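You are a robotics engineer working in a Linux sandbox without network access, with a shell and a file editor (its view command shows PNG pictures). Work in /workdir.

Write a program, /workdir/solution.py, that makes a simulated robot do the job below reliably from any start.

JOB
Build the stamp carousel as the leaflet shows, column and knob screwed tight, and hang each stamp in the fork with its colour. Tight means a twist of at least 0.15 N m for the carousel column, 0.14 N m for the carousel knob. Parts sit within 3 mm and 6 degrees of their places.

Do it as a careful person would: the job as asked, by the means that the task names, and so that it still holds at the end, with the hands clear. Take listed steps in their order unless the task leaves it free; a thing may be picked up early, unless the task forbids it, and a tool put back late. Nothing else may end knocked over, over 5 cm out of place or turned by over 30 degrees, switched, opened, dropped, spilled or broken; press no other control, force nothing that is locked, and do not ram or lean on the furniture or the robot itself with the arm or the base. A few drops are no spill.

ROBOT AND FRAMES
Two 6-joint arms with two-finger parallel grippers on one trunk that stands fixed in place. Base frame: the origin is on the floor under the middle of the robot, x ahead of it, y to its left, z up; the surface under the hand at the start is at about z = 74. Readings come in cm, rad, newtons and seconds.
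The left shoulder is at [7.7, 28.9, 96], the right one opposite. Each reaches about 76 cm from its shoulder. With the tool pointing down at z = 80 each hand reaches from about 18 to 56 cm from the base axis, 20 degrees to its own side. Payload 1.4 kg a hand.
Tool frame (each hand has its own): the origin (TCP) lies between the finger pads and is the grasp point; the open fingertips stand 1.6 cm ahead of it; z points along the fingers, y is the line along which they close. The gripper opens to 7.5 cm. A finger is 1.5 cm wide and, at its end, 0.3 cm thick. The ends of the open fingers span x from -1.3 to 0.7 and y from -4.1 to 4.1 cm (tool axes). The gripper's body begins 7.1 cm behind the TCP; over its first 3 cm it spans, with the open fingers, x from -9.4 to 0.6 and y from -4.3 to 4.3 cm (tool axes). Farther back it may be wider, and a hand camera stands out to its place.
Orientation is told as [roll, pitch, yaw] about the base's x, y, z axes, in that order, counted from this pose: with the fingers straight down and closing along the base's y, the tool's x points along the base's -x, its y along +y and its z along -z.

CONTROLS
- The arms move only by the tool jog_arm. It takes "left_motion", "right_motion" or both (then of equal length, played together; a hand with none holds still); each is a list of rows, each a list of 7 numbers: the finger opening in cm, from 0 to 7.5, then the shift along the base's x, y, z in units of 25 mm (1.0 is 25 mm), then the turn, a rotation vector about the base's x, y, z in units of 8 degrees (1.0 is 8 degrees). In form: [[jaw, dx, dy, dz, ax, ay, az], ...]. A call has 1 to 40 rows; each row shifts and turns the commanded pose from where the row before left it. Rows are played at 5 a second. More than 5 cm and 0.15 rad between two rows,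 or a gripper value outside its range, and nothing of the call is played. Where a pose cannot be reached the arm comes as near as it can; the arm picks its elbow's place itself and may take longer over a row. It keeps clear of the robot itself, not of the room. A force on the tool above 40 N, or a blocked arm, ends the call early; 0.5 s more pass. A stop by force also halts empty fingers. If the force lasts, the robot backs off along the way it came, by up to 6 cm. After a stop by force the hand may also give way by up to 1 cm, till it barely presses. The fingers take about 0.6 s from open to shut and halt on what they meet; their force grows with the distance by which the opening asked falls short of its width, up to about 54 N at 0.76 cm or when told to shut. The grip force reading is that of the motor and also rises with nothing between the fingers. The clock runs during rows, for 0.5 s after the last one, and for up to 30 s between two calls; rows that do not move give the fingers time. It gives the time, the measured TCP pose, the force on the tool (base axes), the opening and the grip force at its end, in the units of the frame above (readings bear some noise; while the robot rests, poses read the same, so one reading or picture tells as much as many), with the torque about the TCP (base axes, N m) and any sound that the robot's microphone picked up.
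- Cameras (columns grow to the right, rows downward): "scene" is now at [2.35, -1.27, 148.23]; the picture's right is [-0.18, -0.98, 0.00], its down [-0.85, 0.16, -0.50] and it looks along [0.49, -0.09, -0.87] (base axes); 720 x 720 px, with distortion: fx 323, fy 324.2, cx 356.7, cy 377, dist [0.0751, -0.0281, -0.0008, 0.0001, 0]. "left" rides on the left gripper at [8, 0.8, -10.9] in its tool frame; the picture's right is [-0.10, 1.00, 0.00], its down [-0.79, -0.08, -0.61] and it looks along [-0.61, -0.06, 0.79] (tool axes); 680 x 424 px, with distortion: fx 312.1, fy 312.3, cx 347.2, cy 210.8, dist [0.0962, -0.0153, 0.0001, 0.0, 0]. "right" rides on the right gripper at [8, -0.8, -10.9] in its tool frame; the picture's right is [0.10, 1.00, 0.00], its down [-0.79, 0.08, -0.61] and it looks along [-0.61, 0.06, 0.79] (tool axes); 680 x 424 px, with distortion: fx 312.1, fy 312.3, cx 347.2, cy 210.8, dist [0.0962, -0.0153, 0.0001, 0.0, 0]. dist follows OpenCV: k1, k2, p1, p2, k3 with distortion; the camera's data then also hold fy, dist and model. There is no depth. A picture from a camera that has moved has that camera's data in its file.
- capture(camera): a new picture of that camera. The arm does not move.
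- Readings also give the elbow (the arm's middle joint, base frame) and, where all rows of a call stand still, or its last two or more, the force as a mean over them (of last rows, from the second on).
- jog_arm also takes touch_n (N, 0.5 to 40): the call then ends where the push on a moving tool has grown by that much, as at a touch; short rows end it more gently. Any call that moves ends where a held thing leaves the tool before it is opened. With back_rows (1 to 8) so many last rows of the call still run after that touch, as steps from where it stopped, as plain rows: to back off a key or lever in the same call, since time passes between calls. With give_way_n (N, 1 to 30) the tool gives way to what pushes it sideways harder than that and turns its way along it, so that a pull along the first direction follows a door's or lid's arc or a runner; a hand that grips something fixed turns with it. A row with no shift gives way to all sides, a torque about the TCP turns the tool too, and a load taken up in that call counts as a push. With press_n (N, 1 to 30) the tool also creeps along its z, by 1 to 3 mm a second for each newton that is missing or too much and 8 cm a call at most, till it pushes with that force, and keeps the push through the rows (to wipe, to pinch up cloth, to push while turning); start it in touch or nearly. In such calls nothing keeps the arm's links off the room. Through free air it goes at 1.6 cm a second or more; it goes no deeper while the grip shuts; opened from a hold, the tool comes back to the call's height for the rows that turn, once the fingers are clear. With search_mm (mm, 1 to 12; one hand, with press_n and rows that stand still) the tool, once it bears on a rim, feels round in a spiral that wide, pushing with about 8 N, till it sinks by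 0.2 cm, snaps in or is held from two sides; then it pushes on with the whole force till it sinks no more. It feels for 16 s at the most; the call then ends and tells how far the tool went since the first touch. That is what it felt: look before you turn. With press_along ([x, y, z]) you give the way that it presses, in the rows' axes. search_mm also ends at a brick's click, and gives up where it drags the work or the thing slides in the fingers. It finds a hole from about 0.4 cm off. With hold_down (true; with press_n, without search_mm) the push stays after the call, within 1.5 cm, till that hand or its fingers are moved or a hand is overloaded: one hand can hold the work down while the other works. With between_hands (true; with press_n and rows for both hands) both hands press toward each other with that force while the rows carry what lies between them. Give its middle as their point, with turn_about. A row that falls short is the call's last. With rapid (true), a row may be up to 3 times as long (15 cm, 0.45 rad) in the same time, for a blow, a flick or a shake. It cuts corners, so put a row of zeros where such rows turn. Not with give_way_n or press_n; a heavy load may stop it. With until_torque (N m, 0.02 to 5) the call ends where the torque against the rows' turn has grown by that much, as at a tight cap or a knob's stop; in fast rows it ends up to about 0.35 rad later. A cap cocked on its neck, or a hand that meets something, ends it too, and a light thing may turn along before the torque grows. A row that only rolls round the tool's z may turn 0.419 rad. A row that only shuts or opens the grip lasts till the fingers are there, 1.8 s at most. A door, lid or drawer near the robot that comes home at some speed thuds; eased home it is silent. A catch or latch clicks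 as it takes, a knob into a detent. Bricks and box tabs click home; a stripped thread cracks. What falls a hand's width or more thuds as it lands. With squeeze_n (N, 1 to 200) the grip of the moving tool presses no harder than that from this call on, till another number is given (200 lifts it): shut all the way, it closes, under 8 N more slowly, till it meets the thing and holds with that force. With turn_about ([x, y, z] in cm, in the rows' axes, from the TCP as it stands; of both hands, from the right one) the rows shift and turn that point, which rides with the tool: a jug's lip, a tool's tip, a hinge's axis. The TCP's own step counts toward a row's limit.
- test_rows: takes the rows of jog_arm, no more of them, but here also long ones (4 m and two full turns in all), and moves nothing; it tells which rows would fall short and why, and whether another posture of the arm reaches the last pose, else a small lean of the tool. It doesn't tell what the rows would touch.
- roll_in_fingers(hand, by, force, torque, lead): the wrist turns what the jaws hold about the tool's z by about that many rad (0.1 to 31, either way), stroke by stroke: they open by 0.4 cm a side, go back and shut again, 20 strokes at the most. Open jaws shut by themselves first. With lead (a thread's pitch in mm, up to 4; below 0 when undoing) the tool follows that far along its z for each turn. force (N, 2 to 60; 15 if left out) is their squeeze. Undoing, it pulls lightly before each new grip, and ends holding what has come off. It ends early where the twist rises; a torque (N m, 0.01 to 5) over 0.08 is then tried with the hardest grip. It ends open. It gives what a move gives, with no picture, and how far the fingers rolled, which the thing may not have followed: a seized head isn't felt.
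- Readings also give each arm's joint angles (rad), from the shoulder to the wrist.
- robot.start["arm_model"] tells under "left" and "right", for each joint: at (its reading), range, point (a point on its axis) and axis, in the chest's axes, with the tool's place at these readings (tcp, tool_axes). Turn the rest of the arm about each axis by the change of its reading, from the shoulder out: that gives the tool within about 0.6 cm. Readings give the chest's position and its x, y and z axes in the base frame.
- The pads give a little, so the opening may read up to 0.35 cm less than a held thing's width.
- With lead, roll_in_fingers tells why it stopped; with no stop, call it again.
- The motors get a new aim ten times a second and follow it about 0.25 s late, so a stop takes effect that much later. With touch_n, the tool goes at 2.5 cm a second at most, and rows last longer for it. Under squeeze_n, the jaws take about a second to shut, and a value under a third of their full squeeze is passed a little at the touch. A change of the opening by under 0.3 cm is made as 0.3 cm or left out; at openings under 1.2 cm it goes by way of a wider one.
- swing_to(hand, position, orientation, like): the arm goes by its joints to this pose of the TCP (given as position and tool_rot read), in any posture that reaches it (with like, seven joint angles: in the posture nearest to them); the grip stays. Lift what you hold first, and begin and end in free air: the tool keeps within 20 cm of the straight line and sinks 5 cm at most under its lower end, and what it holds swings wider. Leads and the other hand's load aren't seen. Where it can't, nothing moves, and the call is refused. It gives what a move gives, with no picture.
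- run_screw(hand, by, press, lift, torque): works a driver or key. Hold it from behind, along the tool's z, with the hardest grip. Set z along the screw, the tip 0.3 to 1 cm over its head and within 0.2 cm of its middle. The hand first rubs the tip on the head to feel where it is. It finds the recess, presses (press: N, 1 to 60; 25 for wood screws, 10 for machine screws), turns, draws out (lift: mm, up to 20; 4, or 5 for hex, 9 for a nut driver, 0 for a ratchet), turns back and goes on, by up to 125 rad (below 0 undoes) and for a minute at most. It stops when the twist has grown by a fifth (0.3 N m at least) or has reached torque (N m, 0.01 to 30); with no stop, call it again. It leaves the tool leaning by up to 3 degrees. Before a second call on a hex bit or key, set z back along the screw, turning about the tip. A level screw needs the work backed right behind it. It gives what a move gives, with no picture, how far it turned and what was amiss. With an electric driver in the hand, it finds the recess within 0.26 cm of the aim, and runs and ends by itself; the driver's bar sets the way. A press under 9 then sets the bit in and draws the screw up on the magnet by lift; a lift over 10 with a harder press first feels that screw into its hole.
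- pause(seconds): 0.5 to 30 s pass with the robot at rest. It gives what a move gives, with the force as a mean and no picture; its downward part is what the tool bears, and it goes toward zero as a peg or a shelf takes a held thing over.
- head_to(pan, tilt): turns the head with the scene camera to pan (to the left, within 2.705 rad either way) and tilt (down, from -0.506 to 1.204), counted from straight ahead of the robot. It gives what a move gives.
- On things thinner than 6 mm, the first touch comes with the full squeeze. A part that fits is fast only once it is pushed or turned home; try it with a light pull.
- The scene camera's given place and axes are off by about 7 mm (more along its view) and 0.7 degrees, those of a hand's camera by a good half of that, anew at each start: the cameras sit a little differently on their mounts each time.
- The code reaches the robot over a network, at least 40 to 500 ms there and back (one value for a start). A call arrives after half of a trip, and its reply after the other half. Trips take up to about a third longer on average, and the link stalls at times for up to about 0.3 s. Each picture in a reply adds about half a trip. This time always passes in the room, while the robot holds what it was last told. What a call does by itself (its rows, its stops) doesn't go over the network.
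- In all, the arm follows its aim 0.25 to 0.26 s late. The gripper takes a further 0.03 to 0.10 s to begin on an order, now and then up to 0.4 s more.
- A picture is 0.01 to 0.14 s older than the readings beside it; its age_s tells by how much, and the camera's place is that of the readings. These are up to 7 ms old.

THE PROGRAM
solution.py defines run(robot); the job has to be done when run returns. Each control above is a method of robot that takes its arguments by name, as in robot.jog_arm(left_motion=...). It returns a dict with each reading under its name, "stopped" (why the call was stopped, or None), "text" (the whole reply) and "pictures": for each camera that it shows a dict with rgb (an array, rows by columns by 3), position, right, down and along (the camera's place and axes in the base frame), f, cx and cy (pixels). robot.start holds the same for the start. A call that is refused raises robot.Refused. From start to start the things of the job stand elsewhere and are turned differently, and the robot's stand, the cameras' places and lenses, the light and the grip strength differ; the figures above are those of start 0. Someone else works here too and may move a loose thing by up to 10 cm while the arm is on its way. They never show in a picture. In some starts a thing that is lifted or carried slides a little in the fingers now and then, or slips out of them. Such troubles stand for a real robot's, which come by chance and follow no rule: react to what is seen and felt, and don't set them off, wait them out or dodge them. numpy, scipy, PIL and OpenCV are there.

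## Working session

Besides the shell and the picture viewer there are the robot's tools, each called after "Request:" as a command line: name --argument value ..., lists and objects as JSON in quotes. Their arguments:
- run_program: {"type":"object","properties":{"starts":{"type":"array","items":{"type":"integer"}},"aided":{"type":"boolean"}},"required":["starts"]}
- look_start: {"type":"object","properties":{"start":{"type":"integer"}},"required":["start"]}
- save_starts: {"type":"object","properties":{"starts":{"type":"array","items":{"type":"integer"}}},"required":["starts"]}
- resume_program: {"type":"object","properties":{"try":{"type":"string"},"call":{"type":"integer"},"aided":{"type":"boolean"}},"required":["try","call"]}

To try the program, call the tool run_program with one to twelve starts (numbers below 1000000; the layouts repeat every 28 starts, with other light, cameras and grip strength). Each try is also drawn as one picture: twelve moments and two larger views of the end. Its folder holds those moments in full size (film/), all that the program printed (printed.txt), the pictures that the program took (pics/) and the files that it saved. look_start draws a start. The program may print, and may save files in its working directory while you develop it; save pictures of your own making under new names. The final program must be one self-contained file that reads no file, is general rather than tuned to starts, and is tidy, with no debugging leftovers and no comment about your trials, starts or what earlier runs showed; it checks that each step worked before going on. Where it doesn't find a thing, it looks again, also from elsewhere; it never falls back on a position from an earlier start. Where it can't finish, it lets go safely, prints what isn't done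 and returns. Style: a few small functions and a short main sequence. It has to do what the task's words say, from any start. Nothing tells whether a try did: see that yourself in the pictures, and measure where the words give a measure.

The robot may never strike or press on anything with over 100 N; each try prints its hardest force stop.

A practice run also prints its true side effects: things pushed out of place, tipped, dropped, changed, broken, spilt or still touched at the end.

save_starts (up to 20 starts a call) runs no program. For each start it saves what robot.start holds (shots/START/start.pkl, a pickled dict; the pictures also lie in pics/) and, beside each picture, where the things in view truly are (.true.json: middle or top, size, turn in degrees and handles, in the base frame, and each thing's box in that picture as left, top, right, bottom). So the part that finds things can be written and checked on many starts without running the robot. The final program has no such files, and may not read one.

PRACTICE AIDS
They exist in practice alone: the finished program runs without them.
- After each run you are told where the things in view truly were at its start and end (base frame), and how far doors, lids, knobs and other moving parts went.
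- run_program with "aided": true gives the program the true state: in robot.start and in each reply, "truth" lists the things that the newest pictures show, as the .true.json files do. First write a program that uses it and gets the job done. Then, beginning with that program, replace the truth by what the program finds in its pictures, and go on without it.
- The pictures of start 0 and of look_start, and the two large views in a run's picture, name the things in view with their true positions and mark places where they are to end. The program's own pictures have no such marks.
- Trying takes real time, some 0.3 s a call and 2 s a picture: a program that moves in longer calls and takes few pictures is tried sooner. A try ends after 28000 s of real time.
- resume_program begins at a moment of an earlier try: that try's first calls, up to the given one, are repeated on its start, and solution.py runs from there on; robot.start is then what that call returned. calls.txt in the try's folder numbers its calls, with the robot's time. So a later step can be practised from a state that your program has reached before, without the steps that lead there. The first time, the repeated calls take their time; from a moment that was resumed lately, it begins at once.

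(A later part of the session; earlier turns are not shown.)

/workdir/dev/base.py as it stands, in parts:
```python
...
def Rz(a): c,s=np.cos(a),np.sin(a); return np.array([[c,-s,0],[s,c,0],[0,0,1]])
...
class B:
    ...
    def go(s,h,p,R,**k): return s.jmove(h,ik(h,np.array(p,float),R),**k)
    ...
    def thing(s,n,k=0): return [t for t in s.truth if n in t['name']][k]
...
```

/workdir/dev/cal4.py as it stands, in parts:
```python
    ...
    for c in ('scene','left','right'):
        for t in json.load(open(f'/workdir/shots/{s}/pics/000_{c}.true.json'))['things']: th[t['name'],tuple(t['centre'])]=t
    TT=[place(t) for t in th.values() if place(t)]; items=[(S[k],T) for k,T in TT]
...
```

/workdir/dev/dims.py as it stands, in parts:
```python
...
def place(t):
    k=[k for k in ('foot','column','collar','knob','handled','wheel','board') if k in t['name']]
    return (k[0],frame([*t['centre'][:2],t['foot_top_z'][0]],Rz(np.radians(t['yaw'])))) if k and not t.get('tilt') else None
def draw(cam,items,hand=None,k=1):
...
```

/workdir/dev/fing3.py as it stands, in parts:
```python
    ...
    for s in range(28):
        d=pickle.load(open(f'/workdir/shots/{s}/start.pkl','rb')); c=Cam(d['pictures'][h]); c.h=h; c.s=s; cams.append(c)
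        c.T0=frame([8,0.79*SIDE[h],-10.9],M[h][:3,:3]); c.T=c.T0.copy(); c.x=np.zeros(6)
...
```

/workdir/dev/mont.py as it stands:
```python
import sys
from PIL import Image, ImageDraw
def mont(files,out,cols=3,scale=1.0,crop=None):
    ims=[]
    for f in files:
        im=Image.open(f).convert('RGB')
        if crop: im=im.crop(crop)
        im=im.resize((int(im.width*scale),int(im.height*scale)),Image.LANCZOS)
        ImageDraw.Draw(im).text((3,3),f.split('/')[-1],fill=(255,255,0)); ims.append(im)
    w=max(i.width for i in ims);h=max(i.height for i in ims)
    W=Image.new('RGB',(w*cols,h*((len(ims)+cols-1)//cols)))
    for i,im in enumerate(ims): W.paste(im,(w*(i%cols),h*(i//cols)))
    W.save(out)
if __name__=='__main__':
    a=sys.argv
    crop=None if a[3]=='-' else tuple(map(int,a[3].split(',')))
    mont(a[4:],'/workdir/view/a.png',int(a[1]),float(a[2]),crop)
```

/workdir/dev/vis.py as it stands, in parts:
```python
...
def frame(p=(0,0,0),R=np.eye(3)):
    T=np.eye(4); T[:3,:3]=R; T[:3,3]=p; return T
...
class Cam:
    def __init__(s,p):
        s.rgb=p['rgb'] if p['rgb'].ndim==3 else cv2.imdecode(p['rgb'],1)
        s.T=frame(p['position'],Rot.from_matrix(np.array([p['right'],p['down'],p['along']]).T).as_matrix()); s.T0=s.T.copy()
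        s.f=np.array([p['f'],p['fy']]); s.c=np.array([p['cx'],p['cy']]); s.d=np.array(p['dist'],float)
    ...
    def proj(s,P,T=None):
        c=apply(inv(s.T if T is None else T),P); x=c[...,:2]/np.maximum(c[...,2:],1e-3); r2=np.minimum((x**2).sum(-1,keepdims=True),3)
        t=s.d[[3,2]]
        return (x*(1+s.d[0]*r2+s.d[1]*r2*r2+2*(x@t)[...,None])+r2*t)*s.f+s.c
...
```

View /workdir/view/a.png

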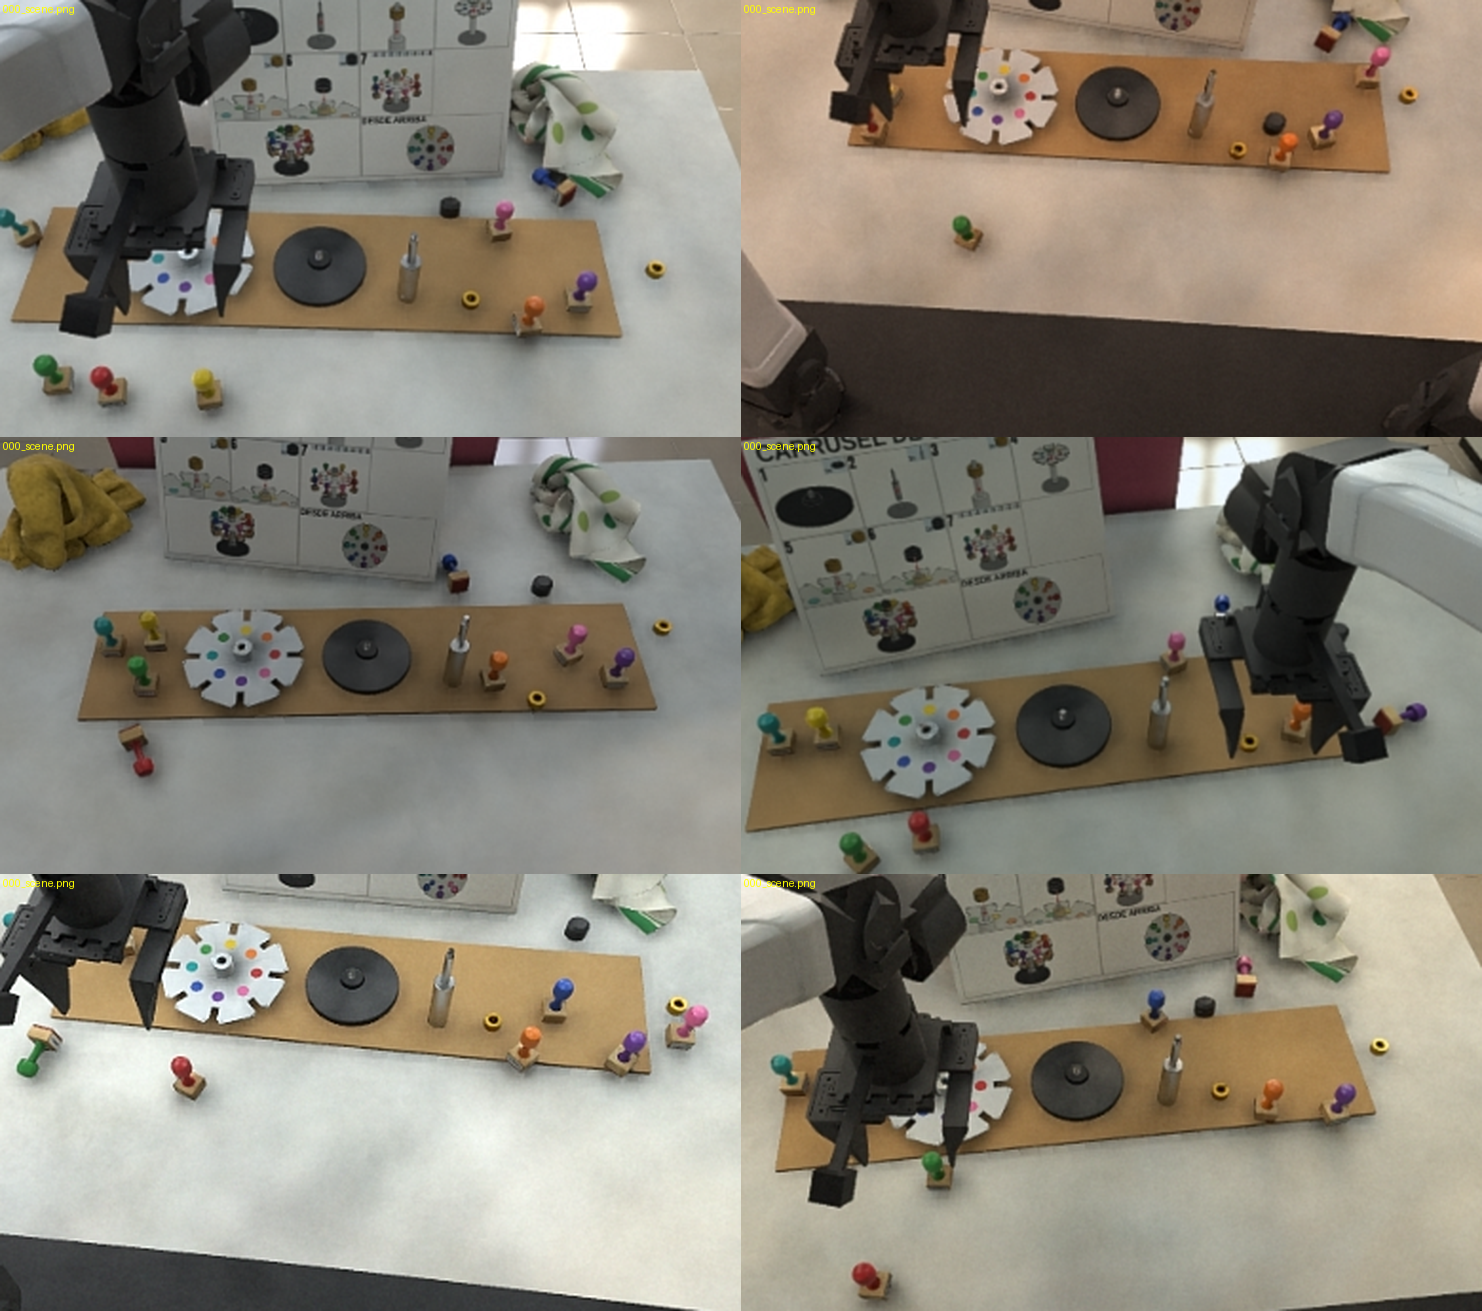

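```bash
mkdir -p /workdir/src && cd /workdir/src && cat > a_geo.py <<'E'
"""Builds the stamp carousel and hangs each stamp in the fork of its colour.

One Kalman filter holds the errors of both arms, of the three cameras and of every thing's pose.
It is fed by fitting the things' outlines to the pictures; all moves are planned on what it holds.
Lengths are in cm, angles in rad, and a pose is a 4 x 4 matrix or a stack of them.
"""
from collections import namedtuple
from functools import cached_property, lru_cache

import cv2
import numpy as np
from numpy.linalg import inv, norm
from scipy.spatial import ConvexHull, cKDTree
from scipy.spatial.transform import Rotation

X, Y, Z = 0, 1, 2
EYE = np.eye(4)
UP = np.array([0., 0., 1.])
TABLE = 74.0
RANDOM = np.random.default_rng(0)


# ---------------------------------------------------------------- geometry

def shift(x=0., y=0., z=0.):
    offset = np.stack(np.broadcast_arrays(x, y, z), -1)
    pose = np.tile(EYE, offset.shape[:-1] + (1, 1))
    pose[..., :3, 3] = offset
    return pose


def turn(axis, angle):
    pose = np.tile(EYE, np.shape(angle) + (1, 1))
    i, j = (axis + 1) % 3, (axis + 2) % 3
    pose[..., i, i] = pose[..., j, j] = np.cos(angle)
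    pose[..., j, i] = np.sin(angle)
    pose[..., i, j] = -np.sin(angle)
    return pose


def twist(step):
    """The pose that a shift and a rotation vector, six numbers in all, stand for."""
    pose = shift(*step[..., :3].T)
    pose[..., :3, :3] = Rotation.from_rotvec(step[..., 3:]).as_matrix()
    return pose


def untwist(pose):
    return np.concatenate([pose[..., :3, 3], Rotation.from_matrix(pose[..., :3, :3]).as_rotvec()], -1)


def adjoint(pose):
    """Carries a small twist from the frame of the pose to the base frame."""
    matrix = np.kron(np.eye(2), pose[:3, :3])
    matrix[:3, 3:] = np.cross(pose[:3, 3], pose[:3, :3].T).T
    return matrix


def apply(pose, points):
    return np.asarray(points, float) @ np.swapaxes(pose[..., :3, :3], -1, -2) + pose[..., None, :3, 3]


def unit(vectors):
    return vectors / np.maximum(norm(vectors, axis=-1, keepdims=True), 1e-9)


def circle(count):
    return np.arange(count) * 2 * np.pi / count


def tilt(pose):
    return np.arccos(np.clip(pose[..., Z, Z], -1, 1))


def grid(*axes):
    return np.stack(np.meshgrid(*axes, indexing="ij"), -1).reshape(-1, len(axes)).astype(float)


# ---------------------------------------------------------------- shapes

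class Shape:
    """Edges to look for in pictures, and convex solids that hide things and must not be hit."""

    def __init__(self):
        self.edges = np.zeros((0, 4, 3))  # point, tangent and the normals of the two faces that meet there
        self.solids = []
        self.skin = np.zeros((0, 3))

    def edge(self, points, tangents, one, other, crease=False):
        """An edge shows where just one of its faces does; a crease shows with its second face."""
        self.edges = np.vstack([self.edges, np.stack(
            np.broadcast_arrays(points, tangents, -other if crease else one, other), 1)])

    def line(self, corners, one, other, crease=False, step=0.25):
        corners = np.array(corners, float)
        for a, b in zip(corners, corners[1:]):
            count = max(1, round(norm(b - a) / step))
            self.edge(a + (b - a) * (np.arange(count)[:, None] + 0.5) / count, unit(b - a), one, other, crease)
        return self

    def solid(self, corners, step=0.4):
        hull = ConvexHull(corners)
        middle = corners.mean(0)
        radius = norm(corners - middle, axis=1).max()
        self.solids.append((np.unique(hull.equations.round(5), axis=0), middle, radius))
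        shares = np.linspace(0, 1, int(3 * radius / step) + 2)
        a, b = grid(shares, shares).T
        points = (np.c_[a * b, a * (1 - b), 1 - a] @ corners[hull.simplices]).reshape(-1, 3)
        points = np.vstack([corners, points])
        self.skin = np.vstack([self.skin, points[np.unique((points / step).round(), axis=0, return_index=True)[1]]])
        return self

    def lathe(self, profile, creases=(), at=(0, 0, 0)):
        """A body of revolution, from its (radius, height) profile."""
        def swept(pair, angles):
            return np.c_[pair[0] * np.cos(angles), pair[0] * np.sin(angles), pair[1] + 0 * angles]

        profile = np.array(profile, float)
        slopes = unit(np.diff(profile, axis=0))
        normals = slopes[:, ::-1] * [1, -1]
        for i in range(1, len(profile) - 1):
            ring = circle(int(8 + 22 * profile[i, 0]))
            self.edge(at + swept(profile[i], ring), swept([1, 0], ring + np.pi / 2),
                      swept(normals[i - 1], ring), swept(normals[i], ring), i in creases)
        ring = circle(40)
        for low, high, slope, normal in zip(profile, profile[1:], slopes, normals):
            if slope[1] > 0:
                count = round(norm(high - low) / 0.25)
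                for k in range(count):
                    self.edge(swept(low + (high - low) * (k + 0.5) / count, ring), swept(slope, ring),
                              swept(normal, ring - ring[1] / 2), swept(normal, ring + ring[1] / 2))
                self.solid(np.vstack([swept(low, ring[::2]), swept(high, ring[::2])]))
        return self

    def block(self, half_x, half_y, height, creased=False, step=0.25):
        corners = np.array([[1, 1, 0], [-1, 1, 0], [-1, -1, 0], [1, -1, 0]]) * [half_x, half_y, 0]
        for a, b in zip(corners, np.roll(corners, -1, 0)):
            side = np.cross(unit(b - a), UP)
            self.line([a, b], side, -UP, step=step)
            self.line([a + UP * height, b + UP * height], side, UP, creased, step)
            self.line([a, a + UP * height], side, unit(a - b), step=step)
        return self.solid(np.vstack([corners, corners + UP * height]), max(0.4, 0.6 * step))

    @cached_property
    def ball(self):
        middle = (self.skin.min(0) + self.skin.max(0)) / 2
        return middle, norm(self.skin - middle, axis=1).max()

    def hides(self, eye, points, grow):
        """Which of the points lie behind the shape, seen from the eye."""
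        def near(middle, radius):
            return np.flatnonzero(norm(middle - eye) ** 2 - (rays @ (middle - eye)) ** 2 < (radius + abs(grow)) ** 2)

        hidden = np.zeros(len(points), bool)
        rays = unit(points - eye)
        for planes, middle, radius in self.solids if len(near(*self.ball)) else ():
            which = near(middle, radius)
            there = points[which] @ planes[:, :3].T + planes[:, 3] - grow
            here = eye @ planes[:, :3].T + planes[:, 3] - grow
            crossing = there / np.where(there == here, 1e-9, there - here)
            hidden[which] |= (np.where(there > here, crossing, 0).max(1, initial=0)
                              < np.where(there < here, crossing, 1).min(1, initial=1))
        return hidden


# Colours as shares of the table's; the first eight in their order round the wheel.
COLOURS = {"red": (.80, .20, .20), "orange": (1.05, .52, .22), "yellow": (.98, .82, .22), "green": (.24, .56, .25),
           "teal": (.18, .55, .56), "blue": (.20, .32, .75), "purple": (.48, .24, .64), "pink": (1.02, .48, .70),
           "black": (.25, .25, .26), "white": (1.05, 1.08, 1.15), "steel": (.65, .60, .55),
           "brass": (.62, .47, .16), "wood": (.95, .72, .46)}
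STAMP_COLOURS = list(COLOURS)[:8]
BOARD = (9.0, 38.0, 0.6)  # half depth, half width, height
BOSS, STUD = 2.2, 3.4  # heights on the foot
SHOULDER, SPINDLE, COLUMN = 7.9, 12.6, 13.6  # heights on the column
COLLAR, PLATE, HUB, KNOB = 1.2, 0.31, 2.2, 2.08
CHIN = 4.65  # a stamp hangs by the underside of its head, this far over its sole
DOT, FORK, MOUTH = 4.3, 6.55, 8.33  # radii on the wheel

# blob: size of its patch of colour; paint: points and their colours; rests: the poses it can lie in;
# width: where it is gripped; floor: how far down the fingertips go.
Kind = namedtuple("Kind", "shape blob paint rests width floor", defaults=(None, None))


def lying(height, lean=np.pi / 2):
    return list(turn(Z, circle(16)) @ shift(z=height) @ turn(Y, lean))


def wheel_shape():
    shape = Shape().lathe([(0, PLATE), (1.29, PLATE), (1.29, HUB), (.58, HUB), (0, HUB)], (2, 3))
    prong = np.array([[5.9, .53, PLATE], [7.68, .53, PLATE], [MOUTH, 1.03, PLATE]])
    tooth = np.vstack([prong, apply(turn(Z, np.pi / 4), prong[::-1] * [1, -1, 1])])
    for fork in turn(Z, circle(8)):
        shape.lathe([(1, PLATE), (.8, PLATE), (0, PLATE)], (1,), fork[:3, X] * DOT)
        shape.line(apply(fork, np.vstack([prong[0] * [1, -1, 1], tooth])), -UP, UP)
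        shape.solid(apply(fork, np.vstack([tooth, tooth * [1, 1, 0]])))
    return shape.solid(apply(turn(Z, circle(16)), [[5.9, 0, 0], [5.9, 0, PLATE]]).reshape(-1, 3))


def catalogue():
    foot = Shape().lathe([(0, 0), (6.18, 0), (6.18, .81), (1.6, 1.6), (1.4, BOSS), (.39, BOSS), (.39, STUD), (0, STUD)])
    column = Shape().lathe([(0, 0), (1.24, 0), (1.24, SHOULDER), (.5, SHOULDER), (.5, SPINDLE), (.37, SPINDLE),
                            (.37, COLUMN), (0, COLUMN)], (2,))
    collar = Shape().lathe([(0, 0), (1.06, 0), (1.06, COLLAR), (.59, COLLAR), (0, COLLAR)], (2, 3))
    knob = Shape().lathe([(0, 0), (1.46, 0), (1.46, 1.69), (1.03, KNOB), (0, KNOB)])
    stamp = Shape().block(1.37, 1.37, 1.78).lathe([(0, 1.78), (.78, 1.78), (.45, 2.45), (.45, CHIN), (1.12, CHIN),
                                                   (1.14, 5.63), (.91, 6.19), (0, 6.4)])
    dots = [((DOT * np.cos(a), DOT * np.sin(a), PLATE), colour) for a, colour in zip(circle(8), STAMP_COLOURS)]
    kinds = {
        "board": Kind(Shape().block(*BOARD, True, 1.0), (18, 76), [((0, 0, .6), "wood")], [EYE]),
        "foot": Kind(foot, (11, 11), [((0, 0, 1), "black")], [EYE], .78, BOSS + .15),
        "wheel": Kind(wheel_shape(), (12, 12), [((0, 0, PLATE), "white")] + dots, list(turn(Z, circle(16))), 2.58, .6),
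        "column": Kind(column, (2.5, 2.5), [((0, 0, 4), "steel")], [EYE] + lying(1.24), 2.48, 6.3),
        "knob": Kind(knob, (2.7, 2.7), [((0, 0, 1), "black")], [EYE, shift(z=KNOB) @ turn(Y, np.pi)] + lying(1.46),
                     2.92, .3)}
    for colour in STAMP_COLOURS:
        kinds[colour + " stamp"] = Kind(stamp, (2.2, 2.2), [((0, 0, 5.4), colour), ((0, 0, 3), colour)],
                                        list(turn(Z, circle(16)[:4])) + lying(1.49, 1.64), 2.28, CHIN - .1)
    for name in ("first collar", "second collar"):
        kinds[name] = Kind(collar, (2, 2), [((0, 0, .6), "brass")], [EYE] + lying(1.06), 2.12, .2)
    return kinds


@lru_cache(maxsize=None)
def hand_shape(gap):
    """Fingers, gripper body and camera in the tool frame, with the fingers' outline as that camera sees it."""
    outline = [[(.52, 0, 1.56), (-.11, 0, 1.56)], [(-.62, 0, 1.4), (-1.77, 0, .1), (-3.27, 0, -2.3)],
               [(.62, .263, 1.5), (.81, .442, -.4)], [(.81, .588, -1.3), (.81, 1.757, -4.1)]]
    cuts = [grid((back, .62), (0, thick), (z,))
            for z, back, thick in ((1.6, -.5, .3), (-1, -2.6, .65), (-4.8, -5.5, 2.25), (-7.1, -9.4, 2.25))]
    shape = Shape()
    for finger in (np.diag([1, side, 1, 1]) @ shift(y=gap / 2) for side in (1, -1)):
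        for corners in outline:
            shape.line(apply(finger, corners), UP, -UP, step=0.1)
        for a, b, step in zip(cuts, cuts[1:], (.6, 1.2, 2)):
            shape.solid(apply(finger, np.vstack([a, b])), step)
    shape.solid(grid((-9.4, .6), (-4.8, 4.8), (-6.2, -10.1)), 2)
    shape.solid(grid((-7.8, -1), (-3.4, 3.4), (-10.1, -19)), 2.5)
    shape.solid(grid((-1, 7), (-1.3, 1.3), (-11.3, -12.8)), 1.5)
    return shape.solid(grid((7, 10.5), (-2.1, 2.1), (-10.1, -13.6)), 1.5)


E
cat > b_see.py <<'E'
# ---------------------------------------------------------------- what is known

class Belief:
    """The joint covariance of the errors of all nodes."""

    def __init__(self):
        self.nodes = []
        self.cov = np.zeros((0, 0))

    def enrol(self, node):
        self.nodes.append(node)
        self.cov = np.pad(self.cov, (0, 6))
        return slice(len(self.cov) - 6, len(self.cov))

    def sensitivity(self, node, camera):
        """How the errors move the node against the camera, as a twist in the node's frame."""
        return adjoint(inv(node.pose)) @ (node.jacobian() - camera.jacobian())

    def update(self, node, camera, fit):
        """Takes in the fit, going over it again since large errors do not add up linearly."""
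        slope = self.sensitivity(node, camera)
        doubt = slope @ self.cov @ slope.T
        seen = inv(camera.pose) @ node.pose @ twist(doubt @ fit.pull)
        gain = self.cov @ slope.T @ inv(doubt + 1e-10 * np.eye(6))
        for _ in range(2):
            change = twist((gain @ untwist(inv(node.pose) @ camera.pose @ seen)).reshape(-1, 6))
            for other, step in zip(self.nodes, change):
                other.error = other.error @ step
        self.cov -= self.cov @ slope.T @ fit.weight @ slope @ self.cov
        self.cov = (self.cov + self.cov.T) / 2


class Node:
    """A frame that hangs on its parent with an uncertain error; the room itself is None."""

    def __init__(self, belief, parent=None, given=EYE, spread=(0,) * 6, shape=None):
        self.belief, self.slot = belief, belief.enrol(self)
        self.parent, self.given, self.error, self.shape = parent, given, EYE, shape
        self.loosen(spread)

    @property
    def local(self):
        return self.given @ self.error

    @property
    def pose(self):
        return self.parent.pose @ self.local if self.parent else self.local

    def rides_on(self, node):
        return self is node or bool(self.parent and self.parent.rides_on(node))

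    def jacobian(self):
        matrix = self.parent.jacobian() if self.parent else np.zeros((6, len(self.belief.cov)))
        matrix[:, self.slot] = adjoint(self.pose)
        return matrix

    def loosen(self, spread, keep=1.0):
        """Adds doubt, given along the parent's axes, and keeps only a share of what was learnt."""
        cov = self.belief.cov
        cov[self.slot] *= keep
        cov[:, self.slot] *= keep
        cov[self.slot, self.slot] += local_doubt(self.given, spread)
        self.error = twist(keep * untwist(self.error))

    def put(self, parent, pose, spread):
        self.parent, self.given = parent, inv(parent.pose) @ pose if parent else pose
        self.loosen(spread, keep=0)


class Thing(Node):
    """A thing of the room; it has no shape till it has been found."""

    def __init__(self, belief, name, kind):
        super().__init__(belief)
        self.name, self.kind = name, kind


def local_doubt(pose, spread):
    axes = np.kron(np.eye(2), pose[:3, :3])
    return axes.T @ np.diag(np.square(spread)) @ axes


# ---------------------------------------------------------------- pictures

Fit = namedtuple("Fit", "quality shown pose pull weight")
UNSEEN = Fit(0, 0, None, None, None)
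PLAN_X, PLAN_Y = np.arange(14, 82, .25), np.arange(-64, 64, .25)


def colour_distance(seen, name):
    ratio = np.log((seen + .08) / (np.array(COLOURS[name]) + .08))
    return norm(ratio - 0.7 * ratio.mean(-1, keepdims=True), axis=-1)


class Picture:
    def __init__(self, data, camera):
        self.camera = camera
        self.rgb = data["rgb"].astype(np.float32) / 255
        self.light = cv2.GaussianBlur(self.rgb ** np.float32(2.2), (0, 0), 0.7)
        self.focal, self.centre = np.array([data["f"], data["fy"]]), np.array([data["cx"], data["cy"]])
        self.lens = np.array(data["dist"], float)
        self.size = np.array(self.rgb.shape[1::-1])

    def project(self, pose, points):
        ahead = apply(inv(self.camera.pose) @ pose, points)
        flat = ahead[..., :2] / np.maximum(ahead[..., 2:], 1e-3)
        r2 = np.minimum((flat ** 2).sum(-1, keepdims=True), 3)
        skew = self.lens[[3, 2]]
        bent = flat * (1 + self.lens[0] * r2 + self.lens[1] * r2 ** 2 + 2 * (flat.clip(-2, 2) @ skew)[..., None])
        return (bent + r2 * skew) * self.focal + self.centre

    def inside(self, pixels):
        return ((pixels > 3) & (pixels < self.size - 4)).all(-1)

    @staticmethod
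    def sample(image, pixels):
        return cv2.remap(image, pixels.astype(np.float32), None, cv2.INTER_CUBIC, borderMode=cv2.BORDER_REPLICATE)

    def in_view(self, node, pose, points):
        """Which points of a node at this pose are neither out of the picture nor behind something else."""
        shown = self.inside(self.project(pose, points))
        camera = self.camera.pose
        for other in self.camera.belief.nodes:
            if other.shape and other is not node and shown.any():
                back = inv(other.pose)
                eye = apply(back @ camera, [[0, 0, 2.5 if other is self.camera.parent else 0]])[0]
                shown &= ~other.shape.hides(eye, apply(back @ pose, points), 0 if isinstance(other, Thing) else .2)
        return shown

    def outline(self, node, shape, pose):
        """The edges that show at this pose, and their share of the whole outline."""
        eye = (inv(pose) @ self.camera.pose)[:3, 3]
        faces = np.einsum("nij,nj->ni", shape.edges[:, 2:], eye - shape.edges[:, 0]) > 0
        edges = shape.edges[faces[:, 0] != faces[:, 1]]
        if isinstance(node, Thing):
            edges = edges[~shape.hides(eye, edges[:, 0], -0.02)]
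        shown = self.in_view(node, pose, edges[:, 0])
        return edges[shown], shown.sum() / max(1, len(shown))

    def linearise(self, edges, pose, step):
        """Pixels and normals of the edges, and how the pixels move with the step."""
        pixels = self.project(pose @ twist(step + 1e-4 * np.eye(7, 6)), edges[:, 0])
        along = unit(self.project(pose @ twist(step), edges[:, 0] + 0.01 * edges[:, 1]) - pixels[6])
        return pixels[6], along[:, ::-1] * [1, -1], (pixels[:6] - pixels[6]) / 1e-4

    @cached_property
    def edge_maps(self):
        """Edge strength in eight directions, spread out widely, a little and not at all."""
        smooth = cv2.GaussianBlur(self.rgb, (0, 0), 0.8)
        dx, dy = cv2.Sobel(smooth, -1, 1, 0), cv2.Sobel(smooth, -1, 0, 1)
        strength = np.array([norm(dx * np.cos(a) + dy * np.sin(a), axis=2) for a in np.float32(circle(16)[:8])])
        clear = (strength - np.roll(strength, 4, 0)).clip(0) / (strength + 0.2)
        return [np.array([cv2.blur(cv2.dilate(layer, np.ones((k, k))), (k, k)) for layer in clear]) for k in (5, 3, 1)]

    def scan(self, pixels, normals, slopes, doubt):
        """The step within the doubt that lays an outline best on the picture's edges, by a narrowing random search."""
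        root = np.linalg.cholesky(doubt)
        moves = root.T @ slopes.reshape(6, -1)
        sizes, axes = np.linalg.eigh(moves @ moves.T / len(pixels))
        sizes = np.sqrt(sizes.clip(1e-9))
        if sizes.max() < 0.8:
            return np.zeros(6)
        some = RANDOM.permutation(len(pixels))[:90]
        moves = np.einsum("ij,jnk->ink", (root @ axes).T, slopes[:, some])
        layer = np.round(np.arctan2(normals[some, 1], normals[some, 0]) * 8 / np.pi).astype(int) % 8
        tries = 1.3 * RANDOM.normal(size=(int(np.clip(4 * np.prod(1 + sizes), 150, 6000)), 6))
        for maps, reach in zip(self.edge_maps[:1] + self.edge_maps, (2.5, 1.5, .8, 0)):
            at = (pixels[some] + np.tensordot(tries, moves, 1)).round().astype(int).clip(0, self.size - 1)
            score = maps[layer, at[..., 1], at[..., 0]].mean(1) - 0.003 * (tries ** 2).sum(1)
            best = tries[np.argsort(-score)[:12]]
            tries = np.vstack([best, best.repeat(15, 0) + RANDOM.normal(size=(180, 6)) * np.minimum(reach / sizes, .6)])
        return root @ axes @ best[0]

    def snap(self, pixels, normals, span):
        """How far along each normal the nearest strong edge lies, and how clear it is."""
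        offsets = np.arange(-span - 1, span + 1.01, 0.5)
        line = pixels[:, None] + normals[:, None] * offsets[:, None]
        light = sum(self.sample(self.light, line + side * normals[:, None, ::-1] * [1, -1]) for side in (-1, 0, 1)) / 3
        level = (light[:, 4:] + light[:, :-4]).mean(2).clip(1e-3) / 2
        rise = norm(light[:, 2:] - light[:, :-2], axis=2)
        before, here, after = rise[:, :-2], rise[:, 1:-1], rise[:, 2:]
        strength = np.where((here > before) & (here >= after), 32 * here * level ** -0.545, 0)
        peak = np.arange(len(pixels)), (strength * np.exp(-(offsets[2:-2] / span) ** 2)).argmax(1)
        fine = offsets[2:-2] + (0.25 * (before - after) / np.minimum(before - 2 * here + after, -1e-9)).clip(-.5, .5)
        return fine[peak], ((strength[peak] - 1.5) / 5).clip(0, 1)

    def fit(self, node, shape, pose, doubt):
        """Lays the shape's outline on the picture near the pose; the quality is the share that finds an edge."""
        edges, shown = self.outline(node, shape, pose)
        if len(edges) < 20 or shown < 0.25:
            return UNSEEN
        sight = (inv(pose) @ self.camera.pose)[:3, 3] - edges[:, 0].mean(0)
        extent = norm(edges[:, 0].std(0))
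        about = adjoint(shift(*edges[:, 0].mean(0)))
        flaws = np.diag(np.repeat([0.015, 0.002 + 0.02 / extent], 3) ** 2)
        flaws[:3, :3] += np.outer(sight, sight) * (0.001 + 0.025 / extent) ** 2
        doubt = doubt + about @ flaws @ about.T
        blur = np.hypot(0.8, 0.05 * self.focal[0] / norm(sight))
        step = self.scan(*self.linearise(edges, pose, np.zeros(6)), doubt)
        edges, shown = self.outline(node, shape, pose @ twist(step))
        if len(edges) < 20:
            return UNSEEN
        for span in (3, 3, 2, 2, 2):
            pixels, normals, slopes = self.linearise(edges, pose, step)
            slope = (slopes * normals).sum(2)
            miss, clear = self.snap(pixels, normals, round(span * blur))
            trust = clear / (1 + (2.5 * miss / span / blur) ** 2) ** 2 / (0.7 * blur) ** 2
            information = slope * trust @ slope.T
            damping = inv(np.eye(6) + information @ doubt)
            pull = damping @ slope @ (trust * (miss + step @ slope))
            step = doubt @ pull
        quality = np.mean((clear > 0.2) & (abs(miss) < blur)) - 0.01 * max(0, step @ pull - 16)
        return Fit(quality, shown, pose @ twist(step), pull, damping @ information)

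    @cached_property
    def plan(self):
        """The picture as seen from above, and where it has something to show."""
        pixels = self.project(EYE, grid(PLAN_X, PLAN_Y, [TABLE + 1])).reshape(len(PLAN_X), -1, 2)
        return self.sample(self.rgb, pixels).clip(0), self.inside(pixels)

    @cached_property
    def white(self):
        """The table's colour: the commonest among the bright ones."""
        colours = self.plan[0][self.plan[1]]
        return np.median(colours[colours[:, 2] >= np.percentile(colours[:, 2], 65)], axis=0)

    def blobs(self, thing, count):
        """Points over the table behind which the picture has a patch of the thing's colour and size."""
        colours, shown = self.plan
        alike = np.float32(np.exp(-(colour_distance(colours / self.white, thing.kind.paint[0][1]) / .3) ** 2) * shown)
        size = np.array(thing.kind.blob[::-1]) * 4
        inner, outer = (cv2.blur(alike, tuple(int(k) | 1 for k in box)) for box in (size, size + 20))
        contrast = cv2.GaussianBlur(inner - outer, (0, 0), 1.5)
        rows, columns = np.nonzero((contrast == cv2.dilate(contrast, np.ones((11, 11)))) & (contrast > 0.03))
        order = np.argsort(-contrast[rows, columns])
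        points = np.c_[PLAN_X[rows[order]], PLAN_Y[columns[order]], np.full(len(order), TABLE + 1)]
        return points[self.in_view(thing, EYE, points) | (min(thing.kind.blob) > 5)][:count]

    def off_colour(self, thing, pose):
        """How far the picture's colours are from those that the thing would show at this pose."""
        misses = []
        patch = grid(*[(-.12, 0, .12)] * 3) * (*thing.kind.blob, 2) * (1 if len(thing.kind.paint) < 3 else .2)
        for point, colour in thing.kind.paint:
            shown = (point + patch)[self.in_view(thing, pose, point + patch)]
            if len(shown):
                seen = self.sample(self.rgb, self.project(pose, shown)[None])[0].clip(0)
                misses.append(np.percentile(colour_distance(seen / self.white, colour), 30))
        return np.mean(misses) if misses else 1


E
cat > /workdir/dev/col.py <<'E'
import pickle,json,sys
exec(open('/workdir/src/a_geo.py').read()+open('/workdir/src/b_see.py').read())
np.set_printoptions(precision=2,suppress=True,linewidth=170)
import time; t=time.time(); K=catalogue(); print(time.time()-t,{k:(len(v.shape.edges),len(v.shape.skin)) for k,v in K.items()},len(hand_shape(7.5).skin))
def key(n):
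    for k in K:
        if k.split()[0] in n and 'collar' not in k: return k
    if 'collar' in n: return 'first collar'
out={};Q={}
for s in range(28):
    d=pickle.load(open(f'/workdir/shots/{s}/start.pkl','rb'))
    for c in('scene',):
        T=json.load(open(f'/workdir/shots/{s}/pics/000_{c}.true.json')); T=T if isinstance(T,list) else T['things']
        p=d['pictures'][c]; b=Belief(); P=shift(*p['position']); P[:3,:3]=np.array([p['right'],p['down'],p['along']]).T
        cam=Node(b,None,twist(untwist(P)),[.5,.5,.7,.01,.01,.01]); pic=Picture(p,cam)
        for t in sorted(T,key=lambda t:-max(t['size'])):
            k=key(t['name'])
            if not k or t.get('tilt') or 'cloth' in t['name'] or 'stamp' not in t['name'] and 'stamp' in k: continue
            th=Thing(b,k,K[k]); th.shape=K[k].shape
            th.put(None,shift(*t['centre'][:2],t['foot_top_z'][0])@turn(Z,np.radians(t['yaw']+90*(k=='board'))),[.03,.03,.03,.002,.002,.01])
            H=b.sensitivity(th,cam); f=pic.fit(th,th.shape,th.pose,H@b.cov@H.T); Q.setdefault(k,[]).append(f.quality)
            if f.quality>.55:
                b.update(th,cam,f)
                for i,(pt,col) in enumerate(K[k].paint):
                    pt=np.array(pt)+([3,3,0] if k=='foot' else [2,2,0] if col=='white' else [7,-8,0] if k=='board' else 0)
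                    r=.6 if 'collar' in k or k=='column' else .25
                    out.setdefault((k,col,i),[]).append(np.median(pic.sample(pic.rgb,pic.project(th.pose,pt+grid(*[(-r,0,r)]*3))[None])[0],0)/pic.white)
for k,v in sorted(out.items()): v=np.array(v); print(k,len(v),np.median(v,0),np.percentile(colour_distance(v,k[1]),[50,85]))
for k,v in Q.items(): print(k,np.percentile(v,[5,25,50,75]))
E
python3 /workdir/dev/col.py
```

```text
0.6086459159851074 {'board': (380, 7874), 'foot': (1599, 3277), 'wheel': (948, 3088), 'column': (2340, 688), 'knob': (470, 324), 'red stamp': (1148, 496), 'orange stamp': (1148, 496), 'yellow stamp': (1148, 496), 'green stamp': (1148, 496), 'teal stamp': (1148, 496), 'blue stamp': (1148, 496), 'purple stamp': (1148, 496), 'pink stamp': (1148, 496), 'first collar': (282, 122), 'second collar': (282, 122)} 496
('blue stamp', 'blue', 0) 18 [0.3  0.42 0.77] [0.23 0.26]
('blue stamp', 'blue', 1) 18 [0.19 0.2  0.33] [0.51 0.65]
('board', 'wood', 0) 23 [0.79 0.63 0.43] [0.11 0.16]
('column', 'steel', 0) 25 [0.56 0.48 0.39] [0.16 0.18]
('first collar', 'brass', 0) 48 [0.75 0.58 0.25] [0.17 0.29]
('foot', 'black', 0) 28 [0.31 0.32 0.33] [0.1  0.14]
('green stamp', 'green', 0) 20 [0.31 0.61 0.34] [0.14 0.17]
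('green stamp', 'green', 1) 20 [0.2  0.36 0.2 ] [0.21 0.25]
('knob', 'black', 0) 20 [0.31 0.31 0.32] [0.08 0.13]
('orange stamp', 'orange', 0) 26 [0.98 0.54 0.26] [0.14 0.21]
('orange stamp', 'orange', 1) 26 [0.63 0.33 0.13] [0.23 0.3 ]
('pink stamp', 'pink', 0) 24 [0.97 0.52 0.75] [0.11 0.12]
('pink stamp', 'pink', 1) 24 [0.56 0.28 0.36] [0.3  0.36]
('purple stamp', 'purple', 0) 25 [0.53 0.35 0.72] [0.19 0.21]
('purple stamp', 'purple', 1) 25 [0.33 0.19 0.35] [0.33 0.37]
('red stamp', 'red', 0) 26 [0.76 0.25 0.27] [0.2  0.27]
('red stamp', 'red', 1) 26 [0.49 0.18 0.18] [0.3  0.34]
('teal stamp', 'teal', 0) 15 [0.25 0.64 0.65] [0.13 0.17]
('teal stamp', 'teal', 1) 15 [0.15 0.32 0.28] [0.44 0.56]
('wheel', 'blue', 6) 15 [0.27 0.38 0.74] [0.18 0.24]
('wheel', 'green', 4) 15 [0.31 0.57 0.34] [0.24 0.57]
('wheel', 'orange', 2) 15 [0.95 0.56 0.34] [0.36 0.5 ]
('wheel', 'pink', 8) 15 [0.92 0.51 0.74] [0.13 0.16]
('wheel', 'purple', 7) 15 [0.45 0.31 0.62] [0.19 0.64]
('wheel', 'red', 1) 15 [0.76 0.29 0.31] [0.31 0.37]
('wheel', 'teal', 5) 15 [0.24 0.6  0.62] [0.26 0.73]
('wheel', 'white', 0) 15 [0.67 0.69 0.72] [0.22 0.53]
('wheel', 'yellow', 3) 15 [0.97 0.87 0.35] [0.42 0.99]
('yellow stamp', 'yellow', 0) 12 [0.92 0.82 0.24] [0.09 0.16]
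('yellow stamp', 'yellow', 1) 12 [0.56 0.44 0.08] [0.31 0.39]
board [0.64 0.67 0.71 0.76]
wheel [0.2  0.36 0.56 0.87]
column [0.26 0.83 0.88 0.91]
foot [0.78 0.87 0.9  0.92]
red stamp [0.61 0.81 0.91 0.94]
orange stamp [0.52 0.75 0.78 0.84]
yellow stamp [0.05 0.24 0.5  0.65]
green stamp [0.15 0.72 0.87 0.92]
teal stamp [0.09 0.54 0.8  0.88]
blue stamp [0.65 0.84 0.89 0.93]
purple stamp [0.36 0.81 0.84 0.89]
pink stamp [0.49 0.76 0.83 0.9 ]
knob [0.78 0.98 1.   1.  ]
first collar [0.19 0.74 0.79 0.84]
```

```bash
cd /workdir && python3 dev/mont.py 3 1.6 180,100,520,340 shots/{10,14,5,20,7,8}/pics/000_scene.png; grep -l leaflet shots/*/pics/*.true.json | head -30; python3 - <<'E'
import json,glob,pickle
for f in sorted(glob.glob('/workdir/shots/*/pics/*.true.json')):
    d=json.load(open(f)); d=d if isinstance(d,list) else d['things']
    for t in d:
        if 'leaflet' in t['name']: print(f[15:],{k:v for k,v in t.items() if k!='name'})
for f in ['004_start0','007_start11','007_start21']:
    L=pickle.load(open(f'/workdir/runs/{f}/log.pkl','rb')); S={}
    for e in L:
        for t in e.get('truth') or []:
            if any(k in t['name'] for k in('leaf','towel','cloth')): S[t['name']]=t
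    print(f,[(t['name'],t['centre'],t['size'],t['yaw']) for t in S.values()])
E
```

```text
shots/15/pics/000_left.true.json
shots/15/pics/000_right.true.json
shots/15/pics/000_scene.true.json
shots/5/pics/000_left.true.json
shots/5/pics/000_right.true.json
shots/5/pics/000_scene.true.json
15/pics/000_left.true.json {'centre': [74.0, -17.4, 87.3], 'size': [42.0, 19.3, 26.5], 'yaw': -83.0, 'tilt': 0, 'foot_top_z': [74.0, 100.5], 'box': [-21, 285, 136, 440]}
15/pics/000_right.true.json {'centre': [74.0, -17.4, 87.3], 'size': [42.0, 19.3, 26.5], 'yaw': -83.0, 'tilt': 0, 'foot_top_z': [74.0, 100.5], 'box': [240, 283, 515, 429]}
15/pics/000_scene.true.json {'centre': [74.0, -17.4, 87.3], 'size': [42.0, 19.3, 26.5], 'yaw': -83.0, 'tilt': 0, 'foot_top_z': [74.0, 100.5], 'box': [280, 108, 458, 274]}
5/pics/000_left.true.json {'centre': [72.1, 9.4, 87.3], 'size': [42.0, 19.3, 26.5], 'yaw': -89.0, 'tilt': 0, 'foot_top_z': [74.0, 100.5], 'box': [270, 271, 448, 367]}
5/pics/000_right.true.json {'centre': [72.1, 9.4, 87.3], 'size': [42.0, 19.3, 26.5], 'yaw': -89.0, 'tilt': 0, 'foot_top_z': [74.0, 100.5], 'box': [333, 261, 619, 434]}
5/pics/000_scene.true.json {'centre': [72.1, 9.4, 87.3], 'size': [42.0, 19.3, 26.5], 'yaw': -89.0, 'tilt': 0, 'foot_top_z': [74.0, 100.5], 'box': [209, 213, 382, 337]}Traceback (most recent call last):
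  File "<stdin>", line 11, in <module>
KeyError: 'size'
```

View /workdir/view/a.png

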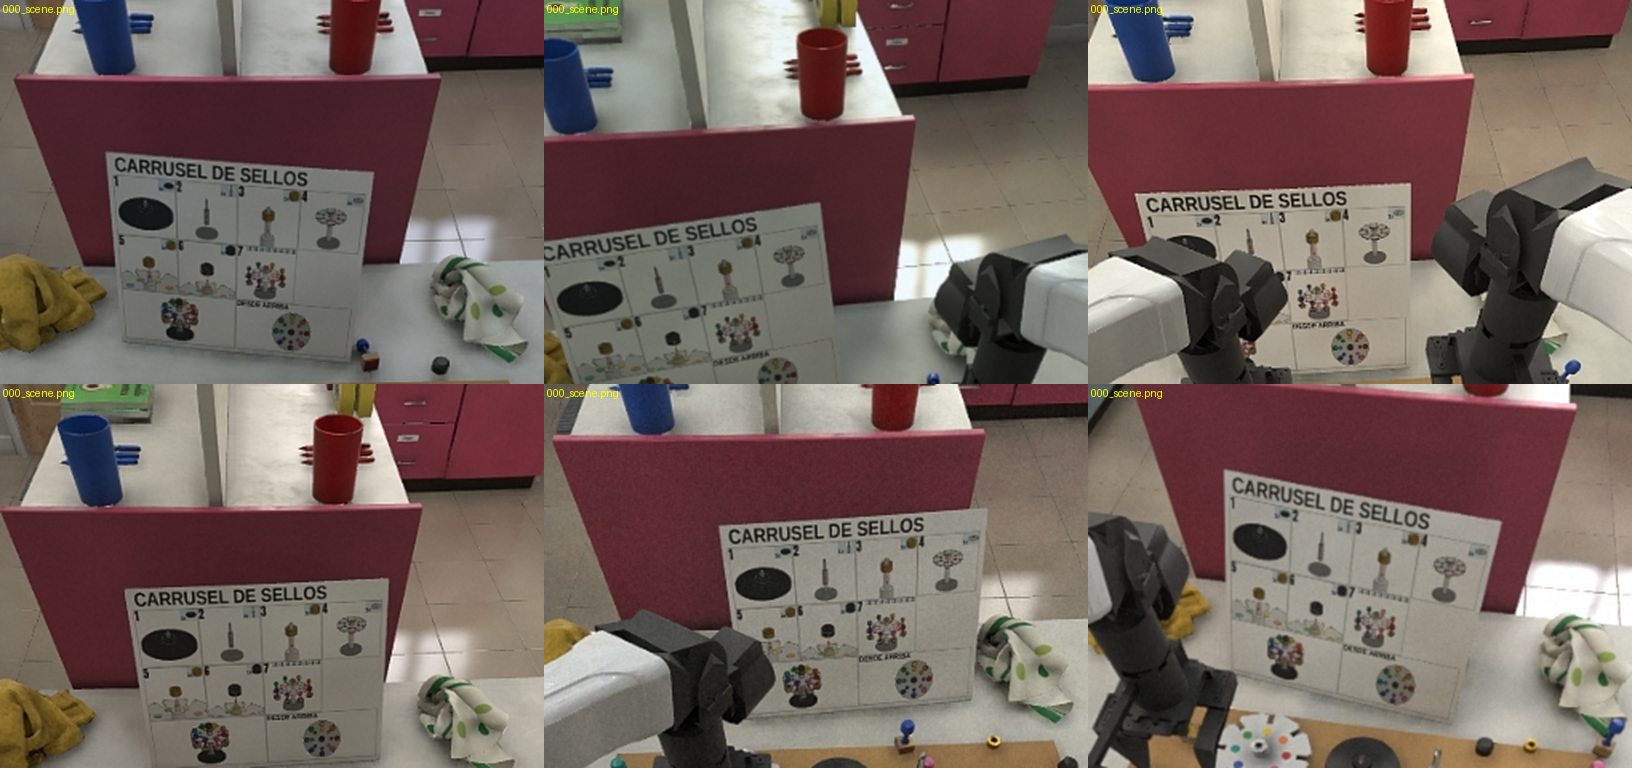

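```bash
cd /workdir/dev && cat > lf.py <<'E'
from vis import *
from scipy.optimize import least_squares
data={10:[(106,152),(373,172),(121,343),(351,366),(112,175),(368,194),(117,238),(362,258),(121,291),(356,311),(125,339),(349,360)],
20:[(125,590-384),(388,579-384),None,(380,762-384),(132,613-384),(383,602-384),(140,672-384),(381,661-384),(147,721-384),(379,712-384),None,(377,758-384)]}
for s,pts in data.items():
    c=Cam(pickle.load(open(f'/workdir/shots/{s}/start.pkl','rb'))['pictures']['scene'])
    def res(v):
        x,y,a,d,z0,t1,t2,t3,t4,w=v; P=[(d*t,sg*ww,z0+(100.5-z0)*t) for t,ww in((1,21),(0,21),(t1,w),(t2,w),(t3,w),(t4,w)) for sg in(1,-1)]
        U=c.proj(np.array(P)@Rz(a).T+[x,y,0]); return np.concatenate([u-(np.array(p)/1.6+[180,100]) for u,p in zip(U,pts) if p])
    r=least_squares(res,[65,0,0,15,74,.9,.6,.3,.02,20]); print(r.x,abs(r.fun).max())
E
python3 lf.py; python3 - <<'E'
import pickle
for f in ['004_start0','007_start11','007_start21']:
    L=pickle.load(open(f'/workdir/runs/{f}/log.pkl','rb')); S={}
    for e in L:
        for t in e.get('truth') or []:
            if any(k in t['name'] for k in('leaf','towel','cloth')): S[t['name']]=t
    print(f,[{k:v for k,v in t.items() if k not in('box',)} for t in S.values()])
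E
```

```text
[70.718  5.79  -0.155 16.227 74.789  0.9    0.594  0.312  0.03  20.615] 1.191622054249109
[69.101 -0.308  0.026 16.648 75.308  0.891  0.588  0.309  0.025 20.643] 1.337898092658179
004_start0 [{'name': 'stamp carousel leaflet', 'centre': [77.4, -12.3, 87.3], 'size': [42.0, 19.3, 26.5], 'yaw': -85.0, 'tilt': 0, 'foot_top_z': [74.0, 100.5]}, {'name': 'tea towel', 'centre': [79.2, -44.2, 76.6], 'corners': [[68.4, -40.6, 75.7], [66.6, -51.5, 74.4], [90.8, -46.1, 75.7], [92.8, -41.9, 74.0]], 'top_z': 82.0, 'own_corners': [[76.6, -46.5, 74.2], [92.8, -41.9, 74.0], [85.0, -49.7, 75.2], [65.2, -49.0, 74.1]], 'lies_open': 0.17}]
007_start11 [{'name': 'stamp carousel leaflet', 'centre': [77.9, -6.8, 87.3], 'size': [42.0, 19.3, 26.5], 'yaw': -90.0, 'tilt': 0, 'foot_top_z': [74.0, 100.5]}, {'name': 'tea towel', 'centre': [79.2, -39.2, 76.6], 'corners': [[68.4, -35.6, 75.7], [66.6, -46.5, 74.4], [90.8, -41.1, 75.7], [92.8, -36.9, 74.0]], 'top_z': 82.0, 'own_corners': [[76.6, -41.5, 74.2], [92.8, -36.9, 74.0], [85.0, -44.7, 75.2], [65.2, -44.0, 74.1]], 'lies_open': 0.17}]
007_start21 [{'name': 'stamp carousel leaflet', 'centre': [76.2, 4.0, 87.3], 'size': [42.0, 19.3, 26.5], 'yaw': -102.0, 'tilt': 0, 'foot_top_z': [74.0, 100.5]}, {'name': 'tea towel', 'centre': [79.2, -39.2, 76.6], 'corners': [[68.4, -35.6, 75.7], [66.6, -46.5, 74.4], [90.8, -41.1, 75.7], [92.8, -36.9, 74.0]], 'top_z': 82.0, 'own_corners': [[76.6, -41.5, 74.2], [92.8, -36.9, 74.0], [85.0, -44.7, 75.2], [65.2, -44.0, 74.1]], 'lies_open': 0.17}]
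```

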